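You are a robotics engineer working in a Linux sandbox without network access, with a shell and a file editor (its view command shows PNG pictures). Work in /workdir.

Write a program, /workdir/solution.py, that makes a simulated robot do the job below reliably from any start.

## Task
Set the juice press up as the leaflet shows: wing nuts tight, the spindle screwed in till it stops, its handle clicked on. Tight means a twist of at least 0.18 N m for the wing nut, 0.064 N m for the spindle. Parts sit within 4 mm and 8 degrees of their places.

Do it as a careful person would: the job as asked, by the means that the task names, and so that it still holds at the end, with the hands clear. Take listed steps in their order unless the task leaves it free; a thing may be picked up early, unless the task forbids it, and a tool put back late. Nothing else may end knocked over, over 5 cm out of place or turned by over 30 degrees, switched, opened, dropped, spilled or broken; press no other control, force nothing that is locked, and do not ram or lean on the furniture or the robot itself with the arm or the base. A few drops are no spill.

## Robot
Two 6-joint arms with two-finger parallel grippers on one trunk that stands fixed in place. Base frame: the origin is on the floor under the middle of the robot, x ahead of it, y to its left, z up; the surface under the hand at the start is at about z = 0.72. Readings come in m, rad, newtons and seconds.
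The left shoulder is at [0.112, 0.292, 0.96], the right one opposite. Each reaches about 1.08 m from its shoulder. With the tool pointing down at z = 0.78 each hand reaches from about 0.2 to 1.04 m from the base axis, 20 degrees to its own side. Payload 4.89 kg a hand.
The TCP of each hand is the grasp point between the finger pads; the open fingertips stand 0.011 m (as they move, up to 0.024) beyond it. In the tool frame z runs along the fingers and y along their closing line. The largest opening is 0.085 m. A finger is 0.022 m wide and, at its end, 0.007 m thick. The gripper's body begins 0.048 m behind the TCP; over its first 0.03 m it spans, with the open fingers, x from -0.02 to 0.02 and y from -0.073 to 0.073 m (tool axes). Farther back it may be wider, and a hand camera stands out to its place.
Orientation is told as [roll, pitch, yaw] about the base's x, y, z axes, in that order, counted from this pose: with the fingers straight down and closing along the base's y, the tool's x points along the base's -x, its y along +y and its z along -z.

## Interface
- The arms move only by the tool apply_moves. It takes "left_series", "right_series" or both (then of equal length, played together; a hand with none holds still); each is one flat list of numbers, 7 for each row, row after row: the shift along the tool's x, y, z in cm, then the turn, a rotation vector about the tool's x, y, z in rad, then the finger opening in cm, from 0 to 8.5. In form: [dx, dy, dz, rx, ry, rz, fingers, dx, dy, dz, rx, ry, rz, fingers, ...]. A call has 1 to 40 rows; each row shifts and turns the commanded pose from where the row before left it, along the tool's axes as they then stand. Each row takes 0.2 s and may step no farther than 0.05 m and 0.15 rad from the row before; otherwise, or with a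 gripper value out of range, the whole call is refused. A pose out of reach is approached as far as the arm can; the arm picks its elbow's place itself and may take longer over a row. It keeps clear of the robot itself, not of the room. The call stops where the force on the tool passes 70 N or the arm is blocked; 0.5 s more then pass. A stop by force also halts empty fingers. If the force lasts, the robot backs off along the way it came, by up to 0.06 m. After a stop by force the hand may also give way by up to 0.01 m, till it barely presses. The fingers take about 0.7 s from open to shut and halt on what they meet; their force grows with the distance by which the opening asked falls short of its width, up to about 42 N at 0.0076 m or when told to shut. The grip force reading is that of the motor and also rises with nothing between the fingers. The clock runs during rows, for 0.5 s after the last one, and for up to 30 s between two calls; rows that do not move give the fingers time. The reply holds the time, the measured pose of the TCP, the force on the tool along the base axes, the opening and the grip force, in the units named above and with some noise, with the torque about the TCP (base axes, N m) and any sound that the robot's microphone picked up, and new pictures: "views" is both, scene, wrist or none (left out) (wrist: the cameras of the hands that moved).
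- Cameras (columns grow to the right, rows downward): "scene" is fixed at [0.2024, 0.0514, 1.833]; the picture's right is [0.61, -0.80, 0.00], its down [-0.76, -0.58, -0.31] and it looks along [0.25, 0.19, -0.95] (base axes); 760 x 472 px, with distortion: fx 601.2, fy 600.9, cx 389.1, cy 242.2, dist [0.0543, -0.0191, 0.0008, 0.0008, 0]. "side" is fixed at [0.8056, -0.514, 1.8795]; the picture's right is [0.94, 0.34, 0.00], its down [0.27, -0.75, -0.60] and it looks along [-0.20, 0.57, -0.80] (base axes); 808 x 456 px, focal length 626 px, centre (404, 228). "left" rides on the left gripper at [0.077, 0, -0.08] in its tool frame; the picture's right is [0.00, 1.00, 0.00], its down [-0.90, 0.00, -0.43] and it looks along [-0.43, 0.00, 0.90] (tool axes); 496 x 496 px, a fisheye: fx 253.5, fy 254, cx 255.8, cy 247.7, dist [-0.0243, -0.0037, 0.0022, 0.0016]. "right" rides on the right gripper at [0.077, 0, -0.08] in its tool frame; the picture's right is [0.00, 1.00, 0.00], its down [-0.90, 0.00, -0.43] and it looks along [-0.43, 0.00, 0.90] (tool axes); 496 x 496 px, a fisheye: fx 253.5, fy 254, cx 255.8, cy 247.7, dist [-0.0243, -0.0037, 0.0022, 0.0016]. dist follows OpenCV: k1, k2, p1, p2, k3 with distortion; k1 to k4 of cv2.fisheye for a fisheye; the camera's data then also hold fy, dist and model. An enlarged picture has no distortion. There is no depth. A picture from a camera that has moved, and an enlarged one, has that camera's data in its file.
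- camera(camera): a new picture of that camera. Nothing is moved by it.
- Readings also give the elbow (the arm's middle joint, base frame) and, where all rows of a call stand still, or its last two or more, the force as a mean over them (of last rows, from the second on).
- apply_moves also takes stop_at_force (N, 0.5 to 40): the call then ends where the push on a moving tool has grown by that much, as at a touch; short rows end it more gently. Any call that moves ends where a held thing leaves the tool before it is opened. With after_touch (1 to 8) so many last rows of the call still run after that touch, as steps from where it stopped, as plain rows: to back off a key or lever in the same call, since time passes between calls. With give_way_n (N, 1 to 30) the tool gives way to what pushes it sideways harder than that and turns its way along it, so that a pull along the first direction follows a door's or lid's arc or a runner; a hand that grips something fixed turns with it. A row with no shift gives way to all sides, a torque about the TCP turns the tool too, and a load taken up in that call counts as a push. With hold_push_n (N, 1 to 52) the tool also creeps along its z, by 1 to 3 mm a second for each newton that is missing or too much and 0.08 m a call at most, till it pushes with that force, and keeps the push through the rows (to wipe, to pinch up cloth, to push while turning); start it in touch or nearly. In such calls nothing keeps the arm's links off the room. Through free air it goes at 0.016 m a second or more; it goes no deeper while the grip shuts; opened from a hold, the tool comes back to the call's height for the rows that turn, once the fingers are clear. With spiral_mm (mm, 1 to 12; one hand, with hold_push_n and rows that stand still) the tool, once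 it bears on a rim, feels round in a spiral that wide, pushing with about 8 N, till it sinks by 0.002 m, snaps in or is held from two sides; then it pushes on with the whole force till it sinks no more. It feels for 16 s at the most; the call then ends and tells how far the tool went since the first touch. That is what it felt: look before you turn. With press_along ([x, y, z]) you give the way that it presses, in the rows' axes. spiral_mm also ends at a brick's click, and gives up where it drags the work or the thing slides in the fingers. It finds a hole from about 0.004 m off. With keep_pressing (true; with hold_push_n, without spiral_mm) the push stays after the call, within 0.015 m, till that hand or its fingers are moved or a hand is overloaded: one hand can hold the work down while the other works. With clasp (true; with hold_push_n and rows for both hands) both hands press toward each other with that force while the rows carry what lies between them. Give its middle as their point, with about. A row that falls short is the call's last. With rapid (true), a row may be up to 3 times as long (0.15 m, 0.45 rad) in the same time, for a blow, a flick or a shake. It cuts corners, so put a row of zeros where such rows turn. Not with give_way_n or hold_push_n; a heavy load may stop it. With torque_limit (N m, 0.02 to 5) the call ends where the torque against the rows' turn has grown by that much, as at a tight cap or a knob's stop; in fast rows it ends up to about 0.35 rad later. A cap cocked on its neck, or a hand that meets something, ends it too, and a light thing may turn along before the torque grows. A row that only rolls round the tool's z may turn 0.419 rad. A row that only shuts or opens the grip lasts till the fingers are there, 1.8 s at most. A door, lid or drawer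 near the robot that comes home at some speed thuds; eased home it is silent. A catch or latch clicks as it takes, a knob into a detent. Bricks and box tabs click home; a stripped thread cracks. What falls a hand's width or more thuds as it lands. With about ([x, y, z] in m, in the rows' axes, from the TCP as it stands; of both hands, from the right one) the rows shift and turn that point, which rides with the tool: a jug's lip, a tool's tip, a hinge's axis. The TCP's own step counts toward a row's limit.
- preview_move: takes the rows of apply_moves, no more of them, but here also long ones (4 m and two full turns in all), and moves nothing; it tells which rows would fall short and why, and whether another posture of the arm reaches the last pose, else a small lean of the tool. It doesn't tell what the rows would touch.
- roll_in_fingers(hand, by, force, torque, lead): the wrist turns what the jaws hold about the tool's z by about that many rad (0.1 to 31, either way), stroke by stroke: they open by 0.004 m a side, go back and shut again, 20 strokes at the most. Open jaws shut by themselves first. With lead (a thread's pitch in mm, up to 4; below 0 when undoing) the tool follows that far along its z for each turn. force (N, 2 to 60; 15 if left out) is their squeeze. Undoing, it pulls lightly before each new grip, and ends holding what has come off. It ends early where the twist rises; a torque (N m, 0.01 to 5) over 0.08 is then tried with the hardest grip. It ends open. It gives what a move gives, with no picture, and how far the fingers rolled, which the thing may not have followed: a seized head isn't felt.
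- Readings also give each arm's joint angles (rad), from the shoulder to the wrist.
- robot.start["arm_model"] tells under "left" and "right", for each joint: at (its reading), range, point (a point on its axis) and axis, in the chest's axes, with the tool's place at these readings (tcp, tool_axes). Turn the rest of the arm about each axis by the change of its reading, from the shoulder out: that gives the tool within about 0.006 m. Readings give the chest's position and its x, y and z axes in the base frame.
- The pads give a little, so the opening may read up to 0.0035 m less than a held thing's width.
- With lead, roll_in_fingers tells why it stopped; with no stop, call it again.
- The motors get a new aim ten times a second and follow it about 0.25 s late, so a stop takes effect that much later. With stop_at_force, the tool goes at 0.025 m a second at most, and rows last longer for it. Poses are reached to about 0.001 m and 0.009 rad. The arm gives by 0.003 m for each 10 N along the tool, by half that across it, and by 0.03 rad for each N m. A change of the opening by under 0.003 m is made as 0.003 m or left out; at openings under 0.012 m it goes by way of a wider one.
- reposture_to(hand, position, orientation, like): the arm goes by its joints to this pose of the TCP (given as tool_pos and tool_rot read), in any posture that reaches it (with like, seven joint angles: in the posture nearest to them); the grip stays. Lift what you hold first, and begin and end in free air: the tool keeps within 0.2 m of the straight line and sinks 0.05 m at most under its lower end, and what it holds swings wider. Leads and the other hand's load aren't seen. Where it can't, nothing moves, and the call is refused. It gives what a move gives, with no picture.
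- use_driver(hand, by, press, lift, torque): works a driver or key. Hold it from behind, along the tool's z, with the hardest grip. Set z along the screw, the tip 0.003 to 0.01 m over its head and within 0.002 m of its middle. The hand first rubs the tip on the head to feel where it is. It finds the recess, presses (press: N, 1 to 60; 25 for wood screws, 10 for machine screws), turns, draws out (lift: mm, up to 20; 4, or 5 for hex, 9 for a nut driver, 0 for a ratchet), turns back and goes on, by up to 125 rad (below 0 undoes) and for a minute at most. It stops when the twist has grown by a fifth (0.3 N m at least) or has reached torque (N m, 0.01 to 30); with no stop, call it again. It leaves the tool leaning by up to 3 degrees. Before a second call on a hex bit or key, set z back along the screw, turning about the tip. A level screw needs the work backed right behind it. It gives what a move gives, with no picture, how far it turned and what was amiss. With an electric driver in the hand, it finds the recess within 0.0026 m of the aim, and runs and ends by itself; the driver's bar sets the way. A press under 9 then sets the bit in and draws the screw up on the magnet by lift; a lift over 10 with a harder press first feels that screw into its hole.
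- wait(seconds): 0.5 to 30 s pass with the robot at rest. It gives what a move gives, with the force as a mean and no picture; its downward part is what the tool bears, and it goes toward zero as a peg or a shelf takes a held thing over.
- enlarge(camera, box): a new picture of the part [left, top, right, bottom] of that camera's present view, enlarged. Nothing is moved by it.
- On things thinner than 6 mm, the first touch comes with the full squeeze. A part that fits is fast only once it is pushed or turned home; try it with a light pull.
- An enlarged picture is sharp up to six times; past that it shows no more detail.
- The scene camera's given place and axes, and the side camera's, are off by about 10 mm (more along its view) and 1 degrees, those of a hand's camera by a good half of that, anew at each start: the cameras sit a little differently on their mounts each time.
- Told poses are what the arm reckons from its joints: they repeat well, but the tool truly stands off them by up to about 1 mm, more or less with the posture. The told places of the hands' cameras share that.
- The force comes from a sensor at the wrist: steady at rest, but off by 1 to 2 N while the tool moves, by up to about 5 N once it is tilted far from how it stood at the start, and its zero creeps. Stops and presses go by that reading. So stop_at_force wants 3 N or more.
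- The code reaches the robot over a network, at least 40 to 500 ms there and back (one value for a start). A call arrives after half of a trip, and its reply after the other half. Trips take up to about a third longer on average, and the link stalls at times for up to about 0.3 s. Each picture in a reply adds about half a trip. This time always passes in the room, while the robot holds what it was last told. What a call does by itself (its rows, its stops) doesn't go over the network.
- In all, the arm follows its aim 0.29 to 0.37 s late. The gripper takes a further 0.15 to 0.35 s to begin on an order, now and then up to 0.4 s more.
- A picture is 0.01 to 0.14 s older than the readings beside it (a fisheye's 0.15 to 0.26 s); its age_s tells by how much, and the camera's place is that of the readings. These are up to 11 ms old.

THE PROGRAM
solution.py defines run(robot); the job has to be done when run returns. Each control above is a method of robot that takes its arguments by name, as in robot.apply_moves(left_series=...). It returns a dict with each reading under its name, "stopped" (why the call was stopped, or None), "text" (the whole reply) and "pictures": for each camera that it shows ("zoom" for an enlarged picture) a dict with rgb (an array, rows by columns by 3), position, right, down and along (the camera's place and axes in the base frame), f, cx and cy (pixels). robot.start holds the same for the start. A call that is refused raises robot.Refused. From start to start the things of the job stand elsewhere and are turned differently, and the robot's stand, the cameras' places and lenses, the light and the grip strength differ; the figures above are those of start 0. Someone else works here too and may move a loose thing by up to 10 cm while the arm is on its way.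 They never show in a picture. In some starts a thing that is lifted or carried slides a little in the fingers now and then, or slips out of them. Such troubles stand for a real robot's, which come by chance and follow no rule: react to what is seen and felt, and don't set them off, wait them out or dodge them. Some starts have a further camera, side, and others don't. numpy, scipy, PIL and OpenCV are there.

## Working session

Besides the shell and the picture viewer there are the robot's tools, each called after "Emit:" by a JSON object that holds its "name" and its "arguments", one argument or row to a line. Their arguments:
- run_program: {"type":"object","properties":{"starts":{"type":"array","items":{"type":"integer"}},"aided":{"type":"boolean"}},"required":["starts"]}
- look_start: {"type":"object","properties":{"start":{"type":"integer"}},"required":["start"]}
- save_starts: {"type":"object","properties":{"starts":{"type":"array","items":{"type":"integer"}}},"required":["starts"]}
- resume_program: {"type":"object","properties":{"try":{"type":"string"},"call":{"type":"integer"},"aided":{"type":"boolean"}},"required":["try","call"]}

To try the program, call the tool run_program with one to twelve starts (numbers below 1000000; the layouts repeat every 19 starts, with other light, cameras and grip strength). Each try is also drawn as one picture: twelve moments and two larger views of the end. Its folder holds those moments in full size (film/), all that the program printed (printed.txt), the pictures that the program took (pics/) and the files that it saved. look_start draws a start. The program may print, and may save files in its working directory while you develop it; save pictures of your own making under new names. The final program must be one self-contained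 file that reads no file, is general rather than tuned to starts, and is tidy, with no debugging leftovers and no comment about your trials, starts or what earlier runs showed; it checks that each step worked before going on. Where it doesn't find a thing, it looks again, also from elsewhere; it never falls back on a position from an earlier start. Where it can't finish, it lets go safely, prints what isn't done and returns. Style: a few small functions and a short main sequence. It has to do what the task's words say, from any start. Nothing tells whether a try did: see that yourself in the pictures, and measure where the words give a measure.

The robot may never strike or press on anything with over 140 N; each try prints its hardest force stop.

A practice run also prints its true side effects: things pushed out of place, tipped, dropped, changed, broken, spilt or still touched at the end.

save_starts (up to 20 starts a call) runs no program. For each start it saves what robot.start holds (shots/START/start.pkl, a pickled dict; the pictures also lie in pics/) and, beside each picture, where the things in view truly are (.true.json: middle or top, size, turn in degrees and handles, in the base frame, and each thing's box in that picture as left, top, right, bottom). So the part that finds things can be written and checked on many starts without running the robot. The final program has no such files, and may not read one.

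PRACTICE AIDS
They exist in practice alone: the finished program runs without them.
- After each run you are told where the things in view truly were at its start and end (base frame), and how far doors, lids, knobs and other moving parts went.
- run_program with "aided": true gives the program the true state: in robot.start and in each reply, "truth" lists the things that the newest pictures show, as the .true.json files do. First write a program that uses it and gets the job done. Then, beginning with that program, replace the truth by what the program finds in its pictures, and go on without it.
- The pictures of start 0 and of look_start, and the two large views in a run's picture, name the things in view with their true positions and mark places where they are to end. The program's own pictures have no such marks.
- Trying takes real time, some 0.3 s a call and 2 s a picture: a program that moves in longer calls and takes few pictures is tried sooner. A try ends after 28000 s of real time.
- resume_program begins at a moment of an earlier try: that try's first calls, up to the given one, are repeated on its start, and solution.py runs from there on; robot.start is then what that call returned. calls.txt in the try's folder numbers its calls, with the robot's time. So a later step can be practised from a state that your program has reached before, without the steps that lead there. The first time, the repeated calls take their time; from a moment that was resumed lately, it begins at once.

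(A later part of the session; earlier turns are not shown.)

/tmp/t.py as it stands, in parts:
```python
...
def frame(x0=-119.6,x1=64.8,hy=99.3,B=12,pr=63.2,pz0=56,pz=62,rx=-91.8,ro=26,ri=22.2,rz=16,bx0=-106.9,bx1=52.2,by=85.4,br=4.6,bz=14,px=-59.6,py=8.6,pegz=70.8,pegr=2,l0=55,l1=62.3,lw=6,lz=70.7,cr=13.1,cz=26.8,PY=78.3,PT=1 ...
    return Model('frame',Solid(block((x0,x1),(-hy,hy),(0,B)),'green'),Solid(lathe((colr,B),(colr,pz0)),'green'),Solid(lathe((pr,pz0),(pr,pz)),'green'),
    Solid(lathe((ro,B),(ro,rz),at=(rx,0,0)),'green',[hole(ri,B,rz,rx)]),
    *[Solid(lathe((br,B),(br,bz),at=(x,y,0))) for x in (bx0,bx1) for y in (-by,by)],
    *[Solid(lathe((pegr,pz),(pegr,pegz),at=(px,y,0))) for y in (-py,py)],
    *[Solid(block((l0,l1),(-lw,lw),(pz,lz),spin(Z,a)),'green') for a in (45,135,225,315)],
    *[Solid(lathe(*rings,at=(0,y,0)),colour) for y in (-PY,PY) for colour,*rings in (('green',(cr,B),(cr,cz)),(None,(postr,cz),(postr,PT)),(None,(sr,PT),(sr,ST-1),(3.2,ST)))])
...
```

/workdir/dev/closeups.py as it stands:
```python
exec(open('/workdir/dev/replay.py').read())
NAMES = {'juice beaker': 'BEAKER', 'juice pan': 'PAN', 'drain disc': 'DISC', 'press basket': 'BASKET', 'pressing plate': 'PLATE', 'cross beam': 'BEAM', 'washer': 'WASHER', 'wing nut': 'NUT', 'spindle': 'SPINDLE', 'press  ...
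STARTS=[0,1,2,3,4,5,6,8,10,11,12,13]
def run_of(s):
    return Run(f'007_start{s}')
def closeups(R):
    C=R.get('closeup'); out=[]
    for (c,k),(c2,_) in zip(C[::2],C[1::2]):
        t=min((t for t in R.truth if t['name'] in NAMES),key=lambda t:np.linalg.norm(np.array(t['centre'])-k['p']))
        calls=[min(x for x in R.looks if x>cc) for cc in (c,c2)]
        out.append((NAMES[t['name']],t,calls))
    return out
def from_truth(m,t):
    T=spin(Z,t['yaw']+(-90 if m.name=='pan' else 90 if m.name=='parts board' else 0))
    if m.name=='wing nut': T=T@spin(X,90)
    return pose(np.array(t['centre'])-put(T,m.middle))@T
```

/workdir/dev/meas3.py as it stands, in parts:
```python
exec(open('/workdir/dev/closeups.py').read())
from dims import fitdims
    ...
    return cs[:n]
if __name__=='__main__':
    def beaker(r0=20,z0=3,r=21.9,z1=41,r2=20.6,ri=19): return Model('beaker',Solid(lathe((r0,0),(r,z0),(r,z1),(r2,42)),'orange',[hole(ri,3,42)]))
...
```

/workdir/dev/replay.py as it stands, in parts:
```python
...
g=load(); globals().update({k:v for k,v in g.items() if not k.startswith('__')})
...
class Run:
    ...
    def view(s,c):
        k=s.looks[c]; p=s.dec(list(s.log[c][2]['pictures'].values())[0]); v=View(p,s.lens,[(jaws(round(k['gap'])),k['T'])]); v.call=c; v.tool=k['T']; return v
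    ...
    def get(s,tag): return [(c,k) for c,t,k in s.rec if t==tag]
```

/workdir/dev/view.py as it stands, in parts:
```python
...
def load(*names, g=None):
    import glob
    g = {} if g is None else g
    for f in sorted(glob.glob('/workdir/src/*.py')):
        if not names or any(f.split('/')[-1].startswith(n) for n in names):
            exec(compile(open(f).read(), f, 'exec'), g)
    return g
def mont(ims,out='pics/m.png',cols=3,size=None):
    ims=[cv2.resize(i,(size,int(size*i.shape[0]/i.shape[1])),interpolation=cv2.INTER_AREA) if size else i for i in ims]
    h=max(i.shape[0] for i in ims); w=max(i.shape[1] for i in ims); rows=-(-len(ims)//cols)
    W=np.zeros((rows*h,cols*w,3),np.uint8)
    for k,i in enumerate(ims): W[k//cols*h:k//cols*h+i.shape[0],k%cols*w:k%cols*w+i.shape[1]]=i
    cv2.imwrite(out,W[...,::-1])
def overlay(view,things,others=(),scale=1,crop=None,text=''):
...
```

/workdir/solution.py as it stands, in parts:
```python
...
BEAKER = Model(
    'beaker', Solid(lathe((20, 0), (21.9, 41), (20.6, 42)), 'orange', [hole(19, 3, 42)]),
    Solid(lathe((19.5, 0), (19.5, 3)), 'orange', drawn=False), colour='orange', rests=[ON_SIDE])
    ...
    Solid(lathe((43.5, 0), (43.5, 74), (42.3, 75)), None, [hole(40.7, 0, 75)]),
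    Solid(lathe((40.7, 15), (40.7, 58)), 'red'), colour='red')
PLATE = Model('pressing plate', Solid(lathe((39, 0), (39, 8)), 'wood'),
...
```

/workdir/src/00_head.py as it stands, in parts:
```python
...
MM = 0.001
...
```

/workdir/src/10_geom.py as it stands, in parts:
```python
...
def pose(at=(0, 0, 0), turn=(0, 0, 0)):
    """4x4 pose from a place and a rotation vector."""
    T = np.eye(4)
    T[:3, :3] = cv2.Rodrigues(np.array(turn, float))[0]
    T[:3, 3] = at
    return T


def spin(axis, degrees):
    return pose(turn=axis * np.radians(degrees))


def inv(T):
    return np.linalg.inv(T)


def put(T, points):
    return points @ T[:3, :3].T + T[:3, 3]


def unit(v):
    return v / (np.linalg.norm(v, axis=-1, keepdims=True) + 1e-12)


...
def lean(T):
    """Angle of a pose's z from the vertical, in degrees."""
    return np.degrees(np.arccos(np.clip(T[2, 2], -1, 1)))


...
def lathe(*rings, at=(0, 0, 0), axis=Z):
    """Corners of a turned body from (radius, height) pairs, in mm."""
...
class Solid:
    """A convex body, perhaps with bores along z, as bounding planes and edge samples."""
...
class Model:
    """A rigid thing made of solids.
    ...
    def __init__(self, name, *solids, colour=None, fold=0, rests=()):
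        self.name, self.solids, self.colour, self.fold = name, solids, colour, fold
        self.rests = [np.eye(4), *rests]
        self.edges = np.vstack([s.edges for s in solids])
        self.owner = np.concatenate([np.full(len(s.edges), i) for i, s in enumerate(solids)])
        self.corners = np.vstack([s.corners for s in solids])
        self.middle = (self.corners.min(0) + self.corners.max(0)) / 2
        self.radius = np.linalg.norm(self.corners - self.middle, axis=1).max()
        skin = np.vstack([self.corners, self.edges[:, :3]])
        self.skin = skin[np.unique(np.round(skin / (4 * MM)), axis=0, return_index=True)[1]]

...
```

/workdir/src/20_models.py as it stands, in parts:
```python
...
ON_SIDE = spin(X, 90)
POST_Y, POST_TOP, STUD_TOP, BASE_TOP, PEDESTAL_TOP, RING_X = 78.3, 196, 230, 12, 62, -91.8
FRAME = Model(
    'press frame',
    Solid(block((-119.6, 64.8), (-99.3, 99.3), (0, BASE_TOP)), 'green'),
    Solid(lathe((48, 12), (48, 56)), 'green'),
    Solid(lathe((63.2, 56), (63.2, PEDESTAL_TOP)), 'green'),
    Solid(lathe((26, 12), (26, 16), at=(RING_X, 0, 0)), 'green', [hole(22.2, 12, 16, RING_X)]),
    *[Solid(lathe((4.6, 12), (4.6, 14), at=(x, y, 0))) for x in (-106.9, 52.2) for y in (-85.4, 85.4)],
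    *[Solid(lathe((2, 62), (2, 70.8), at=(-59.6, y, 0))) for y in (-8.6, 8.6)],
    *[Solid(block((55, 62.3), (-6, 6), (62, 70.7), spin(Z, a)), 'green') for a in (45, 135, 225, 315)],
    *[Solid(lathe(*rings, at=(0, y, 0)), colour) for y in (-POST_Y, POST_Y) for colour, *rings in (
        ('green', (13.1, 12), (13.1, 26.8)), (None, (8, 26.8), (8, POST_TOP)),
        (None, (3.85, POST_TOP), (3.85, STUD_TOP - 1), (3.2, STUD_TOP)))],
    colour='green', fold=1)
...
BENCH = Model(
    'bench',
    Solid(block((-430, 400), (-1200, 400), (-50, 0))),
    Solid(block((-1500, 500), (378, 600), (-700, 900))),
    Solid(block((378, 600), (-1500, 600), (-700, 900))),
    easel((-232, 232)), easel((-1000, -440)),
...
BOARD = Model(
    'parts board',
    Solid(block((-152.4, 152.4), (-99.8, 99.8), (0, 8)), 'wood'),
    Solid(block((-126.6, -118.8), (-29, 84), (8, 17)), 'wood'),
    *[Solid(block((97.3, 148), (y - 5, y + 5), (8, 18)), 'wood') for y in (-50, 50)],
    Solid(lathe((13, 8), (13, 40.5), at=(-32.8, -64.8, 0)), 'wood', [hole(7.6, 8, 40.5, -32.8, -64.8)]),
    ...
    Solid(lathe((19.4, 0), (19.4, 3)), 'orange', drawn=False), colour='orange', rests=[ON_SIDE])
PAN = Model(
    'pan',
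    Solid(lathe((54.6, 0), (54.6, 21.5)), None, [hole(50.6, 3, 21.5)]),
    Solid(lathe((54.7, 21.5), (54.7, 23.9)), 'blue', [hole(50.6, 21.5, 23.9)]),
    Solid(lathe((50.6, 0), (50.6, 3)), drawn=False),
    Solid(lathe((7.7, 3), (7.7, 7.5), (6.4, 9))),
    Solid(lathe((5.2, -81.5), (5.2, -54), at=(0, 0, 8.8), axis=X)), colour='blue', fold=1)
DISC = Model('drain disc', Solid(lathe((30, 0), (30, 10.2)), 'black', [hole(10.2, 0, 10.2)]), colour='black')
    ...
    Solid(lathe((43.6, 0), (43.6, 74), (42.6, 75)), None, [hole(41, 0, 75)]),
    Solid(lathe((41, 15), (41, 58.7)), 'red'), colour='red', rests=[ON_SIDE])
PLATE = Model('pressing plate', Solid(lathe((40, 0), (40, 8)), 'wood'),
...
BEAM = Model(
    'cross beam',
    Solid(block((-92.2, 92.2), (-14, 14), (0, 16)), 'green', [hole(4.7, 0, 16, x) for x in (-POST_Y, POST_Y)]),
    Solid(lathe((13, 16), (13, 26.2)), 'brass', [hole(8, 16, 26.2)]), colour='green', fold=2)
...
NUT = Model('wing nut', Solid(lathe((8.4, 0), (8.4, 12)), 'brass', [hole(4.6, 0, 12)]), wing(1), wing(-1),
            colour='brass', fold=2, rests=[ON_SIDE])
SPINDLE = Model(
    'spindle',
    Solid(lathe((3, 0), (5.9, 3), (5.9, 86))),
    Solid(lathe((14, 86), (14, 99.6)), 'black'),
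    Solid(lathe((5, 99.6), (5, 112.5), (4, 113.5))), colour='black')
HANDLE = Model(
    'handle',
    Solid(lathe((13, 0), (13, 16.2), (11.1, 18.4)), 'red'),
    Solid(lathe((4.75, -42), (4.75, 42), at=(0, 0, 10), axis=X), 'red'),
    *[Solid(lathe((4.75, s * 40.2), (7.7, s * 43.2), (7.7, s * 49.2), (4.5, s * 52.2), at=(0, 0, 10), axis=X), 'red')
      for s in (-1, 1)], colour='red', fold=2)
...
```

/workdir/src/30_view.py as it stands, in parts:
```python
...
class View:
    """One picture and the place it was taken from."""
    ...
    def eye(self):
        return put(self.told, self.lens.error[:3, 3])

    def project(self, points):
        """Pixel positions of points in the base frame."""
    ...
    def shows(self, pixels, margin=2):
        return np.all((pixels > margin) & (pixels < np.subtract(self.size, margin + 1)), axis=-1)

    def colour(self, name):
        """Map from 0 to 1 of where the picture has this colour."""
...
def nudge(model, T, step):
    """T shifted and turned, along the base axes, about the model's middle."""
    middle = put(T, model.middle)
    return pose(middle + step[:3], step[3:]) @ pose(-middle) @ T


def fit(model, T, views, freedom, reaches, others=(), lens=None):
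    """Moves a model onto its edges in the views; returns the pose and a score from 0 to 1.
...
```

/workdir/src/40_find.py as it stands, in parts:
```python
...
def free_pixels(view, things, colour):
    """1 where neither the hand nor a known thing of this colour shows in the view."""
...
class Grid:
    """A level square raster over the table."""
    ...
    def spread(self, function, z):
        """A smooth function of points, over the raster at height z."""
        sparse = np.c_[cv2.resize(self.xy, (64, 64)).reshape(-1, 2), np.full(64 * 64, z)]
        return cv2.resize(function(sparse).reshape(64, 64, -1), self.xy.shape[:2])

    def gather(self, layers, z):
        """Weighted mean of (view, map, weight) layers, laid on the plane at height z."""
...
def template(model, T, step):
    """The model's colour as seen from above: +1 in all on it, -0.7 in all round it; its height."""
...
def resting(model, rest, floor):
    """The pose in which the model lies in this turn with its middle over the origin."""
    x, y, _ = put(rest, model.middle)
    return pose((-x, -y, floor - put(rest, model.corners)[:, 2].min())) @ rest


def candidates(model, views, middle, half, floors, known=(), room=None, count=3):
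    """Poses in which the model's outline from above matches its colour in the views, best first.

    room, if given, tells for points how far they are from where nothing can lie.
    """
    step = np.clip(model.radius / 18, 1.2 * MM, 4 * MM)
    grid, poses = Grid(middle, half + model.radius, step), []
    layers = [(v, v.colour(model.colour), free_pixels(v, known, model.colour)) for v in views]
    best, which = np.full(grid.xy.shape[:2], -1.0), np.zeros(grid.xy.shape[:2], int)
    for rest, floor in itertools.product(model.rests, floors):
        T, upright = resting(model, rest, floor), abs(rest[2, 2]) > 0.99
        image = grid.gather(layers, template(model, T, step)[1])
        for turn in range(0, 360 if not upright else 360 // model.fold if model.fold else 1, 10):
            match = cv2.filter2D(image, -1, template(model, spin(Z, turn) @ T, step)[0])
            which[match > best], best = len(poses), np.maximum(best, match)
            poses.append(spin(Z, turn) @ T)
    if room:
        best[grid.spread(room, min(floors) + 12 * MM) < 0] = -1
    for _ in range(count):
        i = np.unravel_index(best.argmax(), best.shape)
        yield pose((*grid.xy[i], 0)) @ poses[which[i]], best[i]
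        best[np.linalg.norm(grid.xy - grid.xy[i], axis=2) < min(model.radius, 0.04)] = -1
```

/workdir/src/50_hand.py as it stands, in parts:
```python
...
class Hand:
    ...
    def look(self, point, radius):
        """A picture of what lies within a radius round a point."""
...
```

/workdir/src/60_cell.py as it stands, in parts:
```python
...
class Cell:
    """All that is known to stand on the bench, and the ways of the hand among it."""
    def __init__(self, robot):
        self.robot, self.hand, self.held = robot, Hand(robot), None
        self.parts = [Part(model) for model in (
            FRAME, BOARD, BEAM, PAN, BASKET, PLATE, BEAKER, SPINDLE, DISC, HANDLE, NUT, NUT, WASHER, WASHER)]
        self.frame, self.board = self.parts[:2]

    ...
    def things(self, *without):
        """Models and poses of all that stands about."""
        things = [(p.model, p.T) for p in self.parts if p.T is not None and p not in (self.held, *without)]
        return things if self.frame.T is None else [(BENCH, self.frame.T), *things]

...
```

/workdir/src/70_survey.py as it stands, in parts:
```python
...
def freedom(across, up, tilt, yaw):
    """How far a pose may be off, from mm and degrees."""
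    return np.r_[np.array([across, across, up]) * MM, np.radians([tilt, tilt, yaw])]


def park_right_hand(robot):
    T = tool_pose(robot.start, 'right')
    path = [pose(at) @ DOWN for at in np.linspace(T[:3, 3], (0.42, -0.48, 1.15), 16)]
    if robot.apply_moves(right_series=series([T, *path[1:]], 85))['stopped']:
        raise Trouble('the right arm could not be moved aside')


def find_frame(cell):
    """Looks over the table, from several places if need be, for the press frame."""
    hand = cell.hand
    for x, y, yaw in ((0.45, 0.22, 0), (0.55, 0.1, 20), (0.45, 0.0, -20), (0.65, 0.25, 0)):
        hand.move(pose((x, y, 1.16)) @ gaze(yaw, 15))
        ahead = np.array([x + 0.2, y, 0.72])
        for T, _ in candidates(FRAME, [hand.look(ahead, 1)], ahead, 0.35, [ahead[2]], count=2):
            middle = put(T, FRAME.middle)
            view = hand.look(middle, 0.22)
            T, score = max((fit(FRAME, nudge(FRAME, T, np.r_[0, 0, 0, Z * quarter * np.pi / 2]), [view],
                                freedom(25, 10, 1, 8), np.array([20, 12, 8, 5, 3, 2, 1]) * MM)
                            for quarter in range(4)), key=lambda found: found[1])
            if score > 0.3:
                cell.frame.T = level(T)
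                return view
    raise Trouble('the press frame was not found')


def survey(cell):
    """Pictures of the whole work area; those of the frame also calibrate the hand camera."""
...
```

View /workdir/pics/m.png

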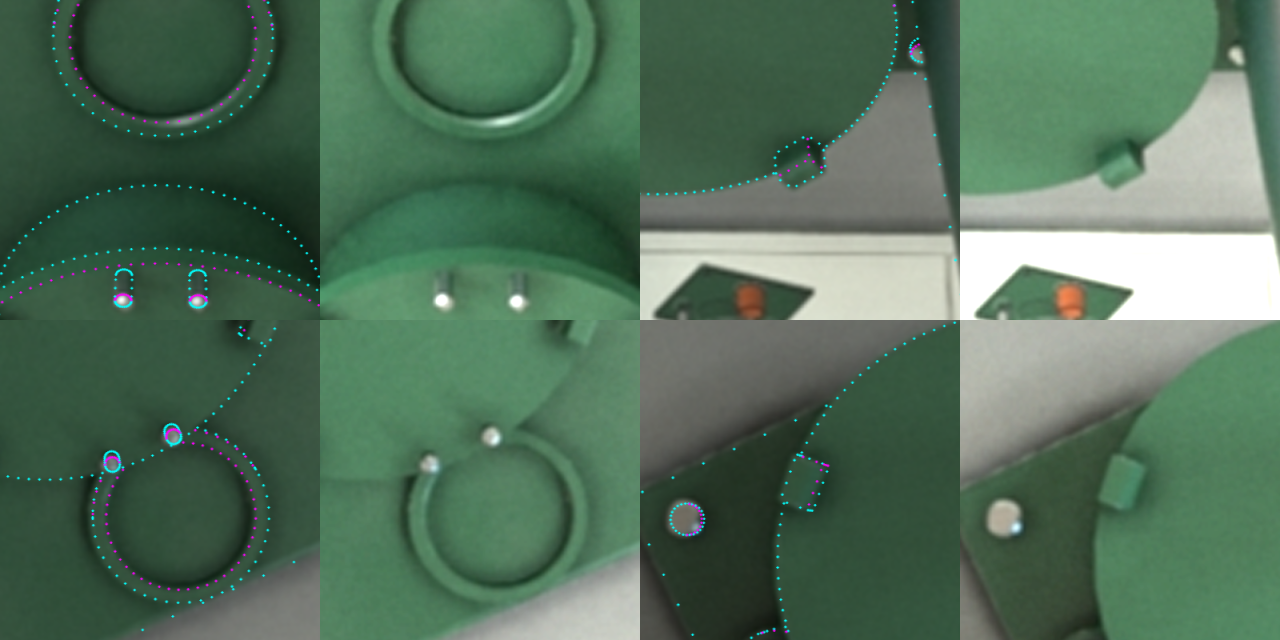

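```bash
cd /workdir && python - <<'EOF'
p='src/20_models.py'; s=open(p).read()
s=s.replace("78.3, 196, 230, 12, 62, -91.8","78.1, 196, 230, 12, 62, -91.4").replace("(-119.6, 64.8), (-99.3, 99.3)","(-119, 65), (-99, 99)")
s=s.replace("lathe((48, 12), (48, 56))","lathe((47.3, 12), (47.3, 56.5))").replace("lathe((63.2, 56), (63.2, PEDESTAL_TOP))","lathe((63, 56.5), (63, PEDESTAL_TOP))")
s=s.replace("(-106.9, 52.2) for y in (-85.4, 85.4)","(-106.5, 52.2) for y in (-85.2, 85.2)").replace("at=(-59.6, y, 0))) for y in (-8.6, 8.6)","at=(-59.3, y, 0))) for y in (-8.5, 8.5)")
s=s.replace("(55, 62.3), (-6, 6), (62, 70.7)","(55.1, 62.1), (-6, 6), (62, 70.6)").replace("(13.1, 26.8)), (None, (8, 26.8), (8, POST_TOP))","(13.1, 27.3)), (None, (7.9, 27.3), (7.9, POST_TOP))")
s=s.replace("(3.85, STUD_TOP - 1), (3.2, STUD_TOP)","(3.85, STUD_TOP - 1.3), (3.2, STUD_TOP - 0.3)")
open(p,'w').write(s)
p='src/70_survey.py'; s=open(p).read()
s+='''def best_fit(model, T, views, others, slack):
    """Fits a model from several starting tilts; slack is how far it may be off, in mm."""
    views = [view for view in views if view.shows(view.project(put(T, model.middle)), -30)]
    free, coarse = freedom(slack, slack, 12, 10), np.array([0.7, 0.5, 0.3]) * slack * MM
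    def tried(turn):
        at, _ = fit(model, nudge(model, T, np.r_[0, 0, 0, T[:3, :3] @ np.radians(turn)]), views, free, coarse, others)
        return fit(model, at, views, free, np.array([1.2, 0.8, 0.5]) * MM, others)
    return max(map(tried, [(0, 0, 0), *STARTS.get(model, ())]), key=lambda found: found[1])


STARTS = {BOARD: [(0, 0, 180)], PAN: [(0, 0, a) for a in range(20, 360, 20)], BEAM: [(25, 0, 0), (-25, 0, 0), (0, 10, 0), (0, -10, 0)],
          NUT: [(30, 0, 0), (-30, 0, 0), (0, 0, 30), (0, 0, -30)]}


def spot(cell, part, views, middle, half, count=3):
    """The best places for a part in an area of the views, with their scores."""
    others, bench = cell.things(part)[1:], functools.partial(BENCH.distance, cell.frame.T)
    floors = cell.table + np.array([0, 8, 17]) * MM
    return [(*best_fit(part.model, T, views, others, 7), match)
            for T, match in candidates(part.model, views, middle, half, floors, others, bench, count)]


'''
open(p,'w').write(s)
EOF
cat > dev/evalfind.py <<'EOF'
exec(open('/workdir/dev/closeups.py').read())
def cell_of(R):
    class Rb: start=R.start
    cell=Cell(Rb); cell.hand.lens=R.lens; cell.frame.T=R.F; return cell
def truths(R,m): return [t for t in R.truth if t['name'] in NAMES and g[NAMES[t['name']]] is m]
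if __name__=='__main__':
  for s in map(int,sys.argv[1:]):
    R=run_of(s); V=R.survey()[1:]; cell=cell_of(R); t0=time.time(); line=[]
    for p in cell.parts[1:]:
        res=spot(cell,p,V,put(R.F,np.array([-.1,0,0])),.38)
        T,sc,mt=max(res,key=lambda r:r[1]*r[2]); p.T=T
        err=lambda T: min([np.linalg.norm(put(T,p.model.middle)-t['centre']) for t in truths(R,p.model)]+[9])*1000
        wrong=[(r[1],r[2]) for r in res if err(r[0])>25]; w=max(wrong,key=lambda r:r[0]*r[1]) if wrong else (0,0)
        line.append(f"{p.model.name.split()[-1][:5]} {err(T):.0f}{'!!' if err(T)>4 else ''} {sc*100:.0f}/{mt*100:.0f}({w[0]*100:.0f}/{w[1]*100:.0f})")
    print(s,f'{time.time()-t0:.0f}s',' | '.join(line),flush=True)
    pickle.dump([p.T for p in cell.parts],open(f'/workdir/dev/found{s}.pkl','wb'))
EOF
export OMP_NUM_THREADS=1 OPENBLAS_NUM_THREADS=1; (python dev/evalfind.py 0 1 2 & python dev/evalfind.py 3 4 6; wait)
```

```text
0 25s board 1 44/77(24/72) | beam 1 62/61(21/46) | pan 28!! 72/46(72/46) | baske 565!! 0/nan(0/nan) | plate 1 65/86(15/42) | beake 10!! 26/63(13/35) | spind 259!! 13/51(13/51) | disc 1 65/44(3/33) | handl 1 64/62(15/40) | nut 1 57/54(1/24) | nut 1 60/32(1/24) | washe 2 86/86(22/55) | washe 2 83/87(22/55)
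3 26s board 1 44/76(19/62) | beam 1 59/60(33/38) | pan 2 71/51(50/13) | baske 643!! 0/nan(0/nan) | plate 1 62/90(22/40) | beake 4 25/63(11/23) | spind 5!! 64/52(22/38) | disc 5!! 48/36(19/33) | handl 1 55/59(8/37) | nut 2 47/44(21/42) | nut 2 37/46(21/42) | washe 3 82/79(18/51) | washe 108!! 18/51(18/51)
4 23s board 1 45/72(19/59) | beam 1 60/57(22/39) | pan 13!! 72/47(29/15) | baske 743!! 0/nan(0/nan) | plate 2 62/87(11/39) | beake 4!! 24/63(1/23) | spind 245!! 25/50(25/50) | disc 1 71/40(22/33) | handl 1 64/53(14/31) | nut 3 71/49(0/0) | nut 1 49/50(17/23) | washe 161!! 17/53(17/53) | washe 115!! 17/50(17/50)
1 25s board 1 44/75(20/56) | beam 2 57/44(23/31) | pan 2 69/38(19/14) | baske 557!! 0/nan(0/nan) | plate 1 66/90(19/47) | beake 3 20/65(15/33) | spind 4!! 49/34(20/43) | disc 1 50/50(44/32) | handl 0 60/71(19/34) | nut 3 70/54(0/0) | nut 10!! 64/31(62/23) | washe 2 83/84(18/55) | washe 3 81/83(21/52)
6 25s board 0 43/64(16/51) | beam 1 52/47(20/30) | pan 1 71/51(14/14) | baske 809!! 0/nan(0/nan) | plate 1 53/87(13/43) | beake 22!! 44/74(1/22) | spind 3 64/72(13/46) | disc 0 59/41(32/34) | handl 1 54/66(13/36) | nut 3 28/59(0/0) | nut 5!! 46/31(1/23) | washe 2 76/72(17/52) | washe 278!! 17/52(17/52)
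2 26s board 1 44/73(18/62) | beam 2 59/65(27/42) | pan 2 72/58(23/14) | baske 563!! 0/nan(0/nan) | plate 0 60/89(11/44) | beake 12!! 40/78(20/32) | spind 3 66/61(21/47) | disc 6!! 49/47(24/39) | handl 1 56/63(14/32) | nut 1 50/61(0/0) | nut 1 44/41(1/23) | washe 2 84/84(16/54) | washe 2 77/82(16/54)/workdir/src/40_find.py:55: RuntimeWarning: invalid value encountered in divide
  return (own / own.sum() - 0.7 * ring / ring.sum()).astype(np.float32), np.median(height[own])
numpy/_core/fromnumeric.py:3860: RuntimeWarning: Mean of empty slice.
  return _methods._mean(a, axis=axis, dtype=dtype,
numpy/_core/_methods.py:144: RuntimeWarning: invalid value encountered in scalar divide
  ret = ret.dtype.type(ret / rcount)
/workdir/src/40_find.py:55: RuntimeWarning: invalid value encountered in divide
  return (own / own.sum() - 0.7 * ring / ring.sum()).astype(np.float32), np.median(height[own])
numpy/_core/fromnumeric.py:3860: RuntimeWarning: Mean of empty slice.
  return _methods._mean(a, axis=axis, dtype=dtype,
numpy/_core/_methods.py:144: RuntimeWarning: invalid value encountered in scalar divide
  ret = ret.dtype.type(ret / rcount)
```

```bash
cd /workdir && python - <<'EOF'
p='src/10_geom.py'; s=open(p).read()
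s=s.replace('''        self.corners = np.vstack([s.corners for s in solids])
        self.middle = (self.corners.min(0) + self.corners.max(0)) / 2
''','''        self.corners = np.vstack([s.corners for s in solids])
        self.middle = Z * (self.corners[:, 2].min() + self.corners[:, 2].max()) / 2
''')
open(p,'w').write(s)
p='src/20_models.py'; s=open(p).read()
s=s.replace("colour='red', rests=[ON_SIDE])","colour='red')")
s=s.replace('''PAN = Model(''','''SPOUT = Model('spout', Solid(lathe((5.2, -81.5), (5.2, -54), at=(0, 0, 8.8), axis=X)))
PAN = Model(''').replace('''    Solid(lathe((7.7, 3), (7.7, 7.5), (6.4, 9))),
    Solid(lathe((5.2, -81.5), (5.2, -54), at=(0, 0, 8.8), axis=X)), colour='blue', fold=1)''','''    Solid(lathe((7.7, 3), (7.7, 7.5), (6.4, 9))), *SPOUT.solids, colour='blue', fold=1)''')
open(p,'w').write(s)
p='src/40_find.py'; s=open(p).read()
a=s.index("def candidates(")
s=s[:a]+'''def candidates(model, rest, views, middle, half, floors, known=(), room=None):
    """Poses in which the model's outline from above matches its colour in the views, best first.

    room, if given, tells for points how far they are from where nothing can lie.
    """
    step = np.clip(model.radius / 18, 1.4 * MM, 4 * MM)
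    grid, poses = Grid(middle, half + model.radius, step), []
    layers = [(v, v.colour(model.colour), free_pixels(v, known, model.colour)) for v in views]
    best, which = np.full(grid.xy.shape[:2], -1.0), np.zeros(grid.xy.shape[:2], int)
    sweep = 360 if abs(rest[2, 2]) < 0.99 else 360 // model.fold if model.fold and model is not PAN else 1
    for floor in floors:
        T = resting(model, rest, floor)
        image = grid.gather(layers, template(model, T, step)[1])
        for turn in range(0, sweep, 12):
            match = cv2.filter2D(image, -1, template(model, spin(Z, turn) @ T, step)[0]) - 2 * (floor - floors[0])
            which[match > best], best = len(poses), np.maximum(best, match)
            poses.append(spin(Z, turn) @ T)
    if room:
        best[grid.spread(room, floors[0] + 12 * MM) < 0] = -1
    least = max(0.6 * best.max(), 0.15)
    for _ in range(4):
        i = np.unravel_index(best.argmax(), best.shape)
        if best[i] >= least:
            yield pose((*grid.xy[i], 0)) @ poses[which[i]]
        best[np.linalg.norm(grid.xy - grid.xy[i], axis=2) < min(model.radius * 1.5, 0.06)] = -1


'''
open(p,'w').write(s)
p='src/70_survey.py'; s=open(p).read()
s=s.replace("for T, _ in candidates(FRAME, [hand.look(ahead, 1)], ahead, 0.35, [ahead[2]], count=2):","for T in candidates(FRAME, np.eye(4), [hand.look(ahead, 1)], ahead, 0.35, [ahead[2]]):")
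s=s.replace('''            middle = put(T, FRAME.middle)
            view = hand.look(middle, 0.22)
            T, score = max((fit(FRAME, nudge(FRAME, T, np.r_[0, 0, 0, Z * quarter * np.pi / 2]), [view],
                                freedom(25, 10, 1, 8), np.array([20, 12, 8, 5, 3, 2, 1]) * MM)
                            for quarter in range(4)), key=lambda found: found[1])
''','''            view, base = hand.look(put(T, FRAME.middle), 0.24), pose(FRAME.solids[0].middle)
            T, score = best(fit(FRAME, T @ base @ spin(Z, turn) @ inv(base), [view], freedom(25, 10, 1, 8),
                                np.array([20, 12, 8, 5, 3, 2, 1]) * MM) for turn in range(0, 360, 90))
''')
s=s.replace('''def park_right_hand''','''def best(fits):
    return max(fits, key=lambda found: found[1], default=(None, 0))


def park_right_hand''')
a=s.index("def best_fit(")
s=s[:a]+'''OTHER_TURNS = {BOARD: [(0, 0, 180)], BEAM: [(25, 0, 0), (-25, 0, 0), (0, 10, 0), (0, -10, 0)],
               NUT: [(30, 0, 0), (-30, 0, 0), (0, 0, 30), (0, 0, -30), (0, 25, 0), (0, -25, 0)]}


def refit(model, T, views, others, slack):
    """Fits a part that may be off by slack mm, from other turns too while the fit is poor."""
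    views = [view for view in views if view.shows(view.project(put(T, model.middle)), -30)]
    free, fits = freedom(slack, min(slack, 5), 10, 10), []
    for turn in [(0, 0, 0), *OTHER_TURNS.get(model, ())]:
        at = nudge(model, T, np.r_[0, 0, 0, T[:3, :3] @ np.radians(turn)])
        at, score = fit(model, at, views, free, np.array([0.7, 0.5, 0.3]) * slack * MM, others)
        if model is PAN and score > 0.3:
            at = best(fit(SPOUT, at @ spin(Z, a), views, freedom(0, 0, 0, 4), [2 * MM], [(PAN, at @ spin(Z, a)), *others])
                      for a in range(0, 360, 6))[0]
        fits.append(fit(model, at, views, free, np.array([1.2, 0.8, 0.5]) * MM, others))
        if not 0.15 < best(fits)[1] < 0.6:
            break
    return best(fits)


def spot(cell, part, views, middle, half):
    """The best place for a part in an area of the views, and its score."""
    model, others = part.model, cell.things(part)[1:]
    floors, room = cell.table + np.array([0, 8, 17]) * MM, functools.partial(BENCH.distance, cell.frame.T)
    return best(refit(model, T, views, others, 7) for rest in model.rests
                for T in candidates(model, rest, views, middle, half, floors, others, room))


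'''
open(p,'w').write(s)
p='src/60_cell.py'; s=open(p).read()
s=s.replace("SPINDLE, DISC, HANDLE","DISC, SPINDLE, HANDLE")
open(p,'w').write(s)
p='dev/evalfind.py'; s=open(p).read()
a=s.index("        res=spot"); b=s.index("    print(s,f")
s=s[:a]+'''        allf=[]; rf=g['refit']
        def rec(*a): allf.append(rf(*a)); return allf[-1]
        g['refit']=rec; T,sc=spot(cell,p,V,put(R.F,np.array([-.1,0,0])),.38); g['refit']=rf
        p.T=T if sc>.3 else None
        def err(T):
            if T is None: return 999
            C=put(T,p.model.corners); l=p.model.corners; c=put(T,(l.min(0)+l.max(0))/2)
            return min([np.linalg.norm(c-t['centre']) for t in truths(R,p.model)]+[9])*1000
        w=max([r[1] for r in allf if err(r[0])>25],default=0)
        line.append(f"{p.model.name.split()[-1][:4]} {err(T):.0f}{'!!' if err(T)>4 else ''} {sc*100:.0f}({w*100:.0f})")
'''+s[b:]
open(p,'w').write(s)
EOF
export OMP_NUM_THREADS=1 OPENBLAS_NUM_THREADS=1; (python dev/evalfind.py 0 1 2 5 8 10 & python dev/evalfind.py 3 4 6 11 12 13; wait)
```

```text
0 16s boar 1 44(19) | beam 1 62(23) | pan 2 74(0) | bask 4 55(0) | plat 1 65(0) | beak 8!! 25(0) | disc 1 65(33) | spin 447!! 9(9) | hand 1 64(0) | nut 1 57(0) | nut 1 59(0) | wash 2 86(22) | wash 2 83(22)
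3 17s boar 1 44(18) | beam 1 59(0) | pan 2 69(0) | bask 11!! 53(0) | plat 1 62(0) | beak 2 39(0) | disc 4 48(20) | spin 5!! 64(20) | hand 1 55(0) | nut 2 48(15) | nut 2 50(15) | wash 3 82(15) | wash 161!! 15(15)
1 16s boar 1 44(17) | beam 15!! 42(14) | pan 2 69(0) | bask 5!! 49(0) | plat 1 66(0) | beak 2 50(0) | disc 1 50(30) | spin 4!! 49(23) | hand 0 60(0) | nut 2 68(31) | nut 2 67(31) | wash 2 83(21) | wash 3 81(21)
4 15s boar 1 45(17) | beam 10!! 40(0) | pan 0 74(0) | bask 1 49(0) | plat 2 62(0) | beak 1 49(0) | disc 1 67(30) | spin 3 55(30) | hand 1 64(0) | nut 2 70(0) | nut 2 70(0) | wash 164!! 18(18) | wash 164!! 18(18)
6 15s boar 0 43(15) | beam 1 51(0) | pan 1 71(0) | bask 4!! 47(0) | plat 1 53(0) | beak 2 45(0) | disc 0 58(32) | spin 3 65(13) | hand 1 54(0) | nut 5!! 43(0) | nut 3 45(1) | wash 2 76(16) | wash 278!! 16(16)
2 17s boar 1 44(17) | beam 2 59(0) | pan 2 72(0) | bask 9!! 59(0) | plat 0 60(0) | beak 1 51(0) | disc 1 68(24) | spin 3 65(15) | hand 1 56(0) | nut 1 50(0) | nut 7!! 51(4) | wash 2 84(15) | wash 2 77(15)
11 16s boar 1 41(17) | beam 2 54(0) | pan 2 72(0) | bask 3 46(0) | plat 1 60(0) | beak 1 38(0) | disc 4!! 48(32) | spin 2 60(11) | hand 1 59(0) | nut 10!! 50(4) | nut 8!! 52(4) | wash 2 82(30) | wash 2 81(30)
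5 16s boar 1 45(19) | beam 1 50(0) | pan 1 70(0) | bask 2 43(0) | plat 1 59(0) | beak 1 51(0) | disc 2 67(0) | spin 67!! 29(29) | hand 1 51(0) | nut 2 50(0) | nut 1 48(0) | wash 1 84(18) | wash 1 83(29)
12 14s boar 1 41(17) | beam 1 58(0) | pan 2 72(0) | bask 2 49(0) | plat 1 60(0) | beak 4!! 36(0) | disc 1 62(0) | spin 2 59(22) | hand 0 59(0) | nut 1 64(0) | nut 2 62(0) | wash 2 85(13) | wash 2 83(13)
8 16s boar 1 37(16) | beam 13!! 41(24) | pan 1 72(0) | bask 1 52(0) | plat 1 64(0) | beak 3 43(0) | disc 1 54(24) | spin 2 56(22) | hand 1 61(0) | nut 1 47(0) | nut 3 49(0) | wash 2 85(19) | wash 2 83(19)
13 18s boar 2 42(18) | beam 2 60(0) | pan 2 71(0) | bask 1 55(0) | plat 1 66(0) | beak 8!! 36(0) | disc 1 63(33) | spin 2 61(21) | hand 1 58(0) | nut 2 54(0) | nut 2 54(0) | wash 2 91(18) | wash 2 90(28)
10 16s boar 1 45(17) | beam 1 69(0) | pan 2 78(0) | bask 1 56(0) | plat 1 68(0) | beak 2 59(0) | disc 7!! 42(39) | spin 55!! 30(30) | hand 1 61(0) | nut 1 77(26) | nut 1 79(26) | wash 1 79(20) | wash 1 78(20)
```

```bash
cd /workdir && cat > /tmp/t.py <<'EOF'
exec(open('/workdir/dev/evalfind.py').read().split("if __name__")[0])
ims=[]
for s,m,i in ((0,SPINDLE,8),(10,SPINDLE,8),(0,BEAKER,6),(1,BEAM,2),(4,BEAM,2),(8,BEAM,2)):
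    R=run_of(s); V=R.survey()[1:]; t=truths(R,m)[0]; T=pickle.load(open(f'dev/found{s}.pkl','rb'))[i]
    if T is None: T=from_truth(m,t)
    vs=[v for v in V if v.shows(v.project(np.array(t['centre'])),-30)]; print(s,m.name,len(vs),t['tilt'],round(lean(T)))
    for v in vs[:2]:
        ims.append(overlay(v,[(m,T)],scale=2,crop=210))
        w=View(dict(v.data,rgb=(np.dstack([v.colour(m.colour)]*3)*255).astype(np.uint8)),v.lens); ims.append(overlay(w,[(m,T)],scale=2,crop=210))
mont(ims,cols=6)
EOF
python /tmp/t.py
```

```text
0 spindle 3 0 0
10 spindle 3 0 0
0 beaker 4 0 0
1 cross beam 3 33 32
4 cross beam 3 26 24
8 cross beam 4 0 9
```

View /workdir/pics/m.png

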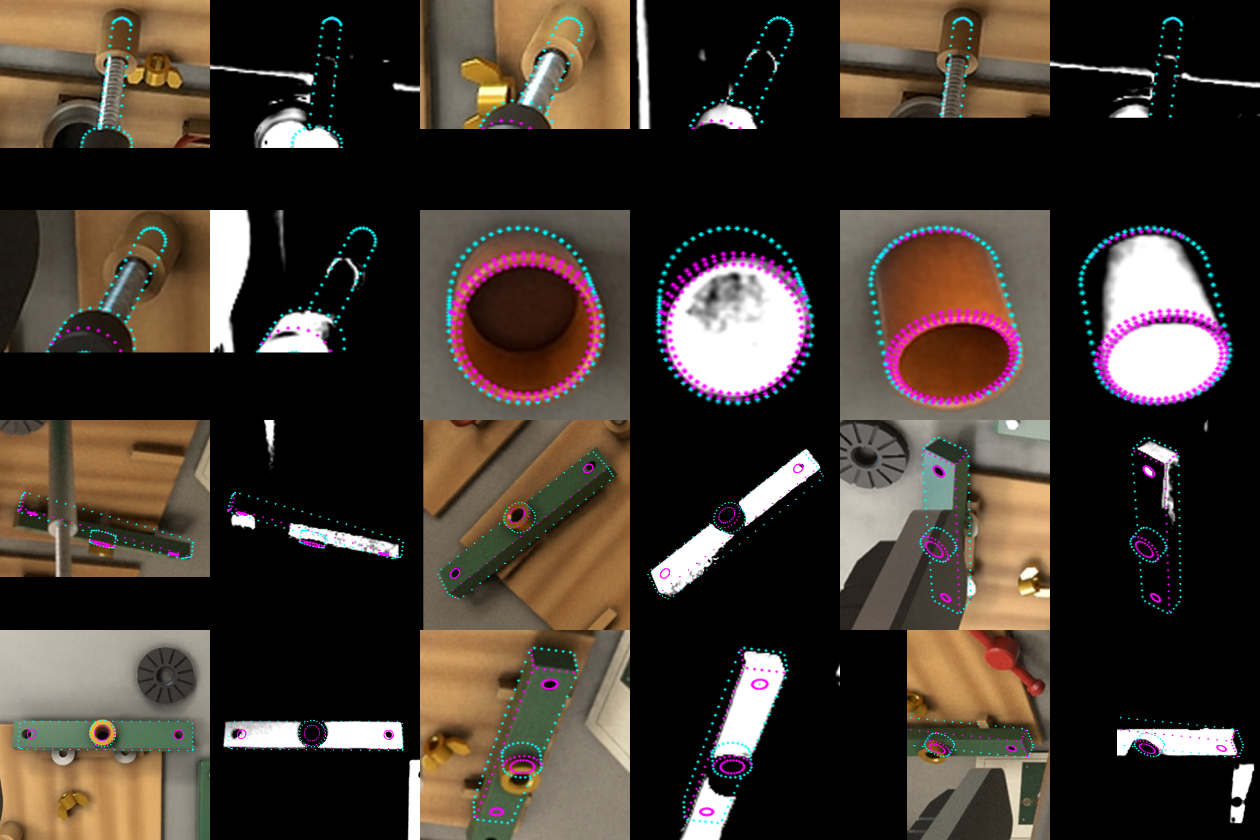

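```bash
cd /workdir && python - <<'EOF'
p='src/70_survey.py'; s=open(p).read()
a=s.index("OTHER_TURNS =")
s=s[:a]+'''OTHER_TURNS = {BOARD: [(0, 0, 180)], BEAM: [(25, 0, 0), (-25, 0, 0), (0, 10, 0), (0, -10, 0)],
               NUT: [(30, 0, 0), (-30, 0, 0), (0, 0, 30), (0, 0, -30), (0, 25, 0), (0, -25, 0)]}


def narrowing(first, last=0.5):
    """Search widths from first down to last mm."""
    return np.geomspace(first, last, int(np.log(first / last) / 0.45) + 2) * MM


def refit(model, T, views, others):
    """Fits a part that lies near a pose, from other heights and turns too while the fit is poor."""
    views = [view for view in views if view.shows(view.project(put(T, model.middle)), -30)]
    slack, fits = np.clip(model.radius / MM / 5, 4, 10), []
    starts = [(0, (0, 0, 0)), *[(0, turn) for turn in OTHER_TURNS.get(model, ())], (8, (0, 0, 0)), (-8, (0, 0, 0))]
    for rise, turn in starts if views else ():
        back = np.mean([unit(view.eye - T[:3, 3]) for view in views], axis=0)
        at = nudge(model, T, np.r_[back * rise * MM, T[:3, :3] @ np.radians(turn)])
        at, score = fit(model, at, views, freedom(slack, slack, 10, 10), narrowing(slack, 2), others)
        if model is PAN and score > 0.3:
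            at = best(fit(SPOUT, at @ spin(Z, a), views, freedom(0, 0, 0, 4), [2 * MM], [(PAN, at @ spin(Z, a)), *others])
                      for a in range(0, 360, 6))[0]
        fits.append(fit(model, at, views, freedom(3, 3, 5, 5), narrowing(1.3), others))
        if not 0.15 < best(fits)[1] < 0.58:
            break
    return best(fits)


def spot(cell, part, views, middle, half):
    """The best place for a part in an area of the views, and its score."""
    model, others = part.model, cell.things(part)[1:]
    floors, room = cell.table + np.array([0, 8, 17]) * MM, functools.partial(BENCH.distance, cell.frame.T)
    return best(refit(model, T, views, others) for rest in model.rests
                for T in candidates(model, rest, views, middle, half, floors, others, room))


'''
open(p,'w').write(s)
p='src/40_find.py'; s=open(p).read()
s=s.replace(" - 2 * (floor - floors[0])"," - 0.5 * (floor - floors[0])")
open(p,'w').write(s)
EOF
cat > dev/evalclose.py <<'EOF'
exec(open('/workdir/dev/evalfind.py').read().split("if __name__")[0])
for s in map(int,sys.argv[1:]):
    R=run_of(s); cell=cell_of(R); t0=time.time(); line=[]
    for p,T in zip(cell.parts,pickle.load(open(f'/workdir/dev/found{s}.pkl','rb'))): p.T=T
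    for n,t,calls in sorted(closeups(R),key=lambda c:c[0]):
        m=g[n]; p=min((p for p in cell.parts if p.model is m),key=lambda p:np.linalg.norm(p.middle-t['centre']) if p.T is not None else .05)
        T,sc=spot(cell,p,[R.view(c) for c in calls],np.array(t['centre']),.03)
        if T is None: line.append(n[:4]+' NONE'); continue
        p.T=T; l=m.corners; e=np.linalg.norm(put(T,(l.min(0)+l.max(0))/2)-t['centre'])*1000; dl=lean(T)-t['tilt']
        line.append(f"{n[:4]} {sc*100:.0f}"+(f" !!{e:.0f}mm {dl:.0f}d" if e>2.2 or abs(dl)>3 else ''))
    print(s,f'{time.time()-t0:.0f}s',' | '.join(line),flush=True)
    pickle.dump([p.T for p in cell.parts],open(f'/workdir/dev/close{s}.pkl','wb'))
EOF
export OMP_NUM_THREADS=1 OPENBLAS_NUM_THREADS=1; (python dev/evalfind.py 0 1 2 5 8 10 & python dev/evalfind.py 3 4 6 11 12 13; wait) | sed -E 's/[a-z]+ [0-9] [0-9]+\([0-9]+\)( \| )?//g'; (python dev/evalclose.py 0 1 2 5 8 10 & python dev/evalclose.py 3 4 6 11 12 13; wait)
```

```text
0 22s spin 445!! 18(18) | 
3 25s bask 11!! 53(0) | disc 4!! 48(28) | spin 5!! 63(20) | wash 106!! 26(26)
1 22s 
4 21s spin 541!! 32(32) | wash 113!! 19(19) | wash 113!! 19(19)
6 22s bask 4!! 47(0) | nut 5!! 44(0) | wash 282!! 18(18)
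2 26s bask 8!! 59(0) | beak 7!! 50(0) | 
11 23s nut 5!! 48(3) | 
5 24s spin 515!! 32(32) | 
12 20s 
8 24s 
13 27s 
10 24s disc 466!! 40(40) | spin 11!! 38(38) | 
0 6s BASK 46 !!4mm 2d | BEAK 65 | BEAM 76 | DISC 73 | HAND 74 | NUT 79 | NUT 73 | PAN 70 | PLAT 73 | SPIN 73 | WASH 83 | WASH 85
3 7s BASK 41 | BEAK 64 | BEAM 62 | DISC 67 | HAND 76 | NUT 57 | NUT 68 | PAN 67 | PLAT 70 | SPIN 76 | WASH 82 | WASH 4 !!55mm -7d
1 5s BASK 49 | BEAK 69 | BEAM 66 | DISC 62 | HAND 77 | NUT 76 | NUT 74 | PAN 67 | PLAT 67 | SPIN 73 | WASH 83 | WASH 80
4 5s BASK 51 | BEAK 63 | BEAM 65 | DISC 67 | HAND 70 | NUT 74 | NUT 80 | PAN 70 | PLAT 71 | SPIN 77 | WASH 78 !!3mm -17d | WASH 73 !!3mm -19d
2 4s BASK 46 | BEAK 55 | BEAM 72 | DISC 71 | HAND 69 | NUT 65 | NUT 74 | PAN 64 | PLAT 68 | SPIN 74 | WASH 82 | WASH 83
6 5s BASK 41 !!7mm 3d | BEAK 63 | BEAM 63 | DISC 77 | HAND 74 | NUT 66 | NUT 71 | PAN 68 | PLAT 62 | SPIN 67 !!2mm 2d | WASH 80 | WASH 7 !!40mm 0d
5 5s BASK 40 | BEAK 64 | BEAM 66 | DISC 65 | HAND 62 | NUT 69 | NUT 73 | PAN 64 | PLAT 66 | SPIN 74 | WASH 81 | WASH 81
11 6s BASK 41 !!5mm 1d | BEAK 65 | BEAM 58 | DISC 71 | HAND 73 | NUT 65 | NUT 75 | PAN 66 | PLAT 68 | SPIN 76 | WASH 76 | WASH 81
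8 6s BASK 40 !!2mm 2d | BEAK 64 | BEAM 65 | DISC 61 | HAND 70 | NUT 62 | NUT 76 | PAN 70 | PLAT 68 | SPIN 74 | WASH 84 | WASH 83
12 5s BASK 41 !!4mm 0d | BEAK 65 | BEAM 73 | DISC 72 | HAND 72 | NUT 73 | NUT 66 | PAN 65 | PLAT 72 | SPIN 75 | WASH 83 | WASH 82
10 5s BASK 49 | BEAK 65 | BEAM 66 | DISC 70 | HAND 72 | NUT 74 | NUT 84 | PAN 71 | PLAT 66 | SPIN 76 | WASH 84 | WASH 84
13 5s BASK 53 | BEAK 67 | BEAM 71 | DISC 69 | HAND 71 | NUT 79 | NUT 66 | PAN 72 | PLAT 75 | SPIN 79 | WASH 83 | WASH 84
```

```bash
cd /workdir && cat > /tmp/t.py <<'EOF'
exec(open('/workdir/dev/evalfind.py').read().split("if __name__")[0])
ims=[]
for s,nm in ((6,'BASKET'),(11,'BASKET'),(4,'WASHER')):
    R=run_of(s); m=g[nm]
    n,t,calls=[c for c in closeups(R) if c[0]==nm][0]
    for c in calls:
        v=R.view(c); ims.append(overlay(v,[(m,from_truth(m,t))],scale=2,crop=420))
mont(ims,cols=3)
EOF
python /tmp/t.py
```

```text
(no output)
```

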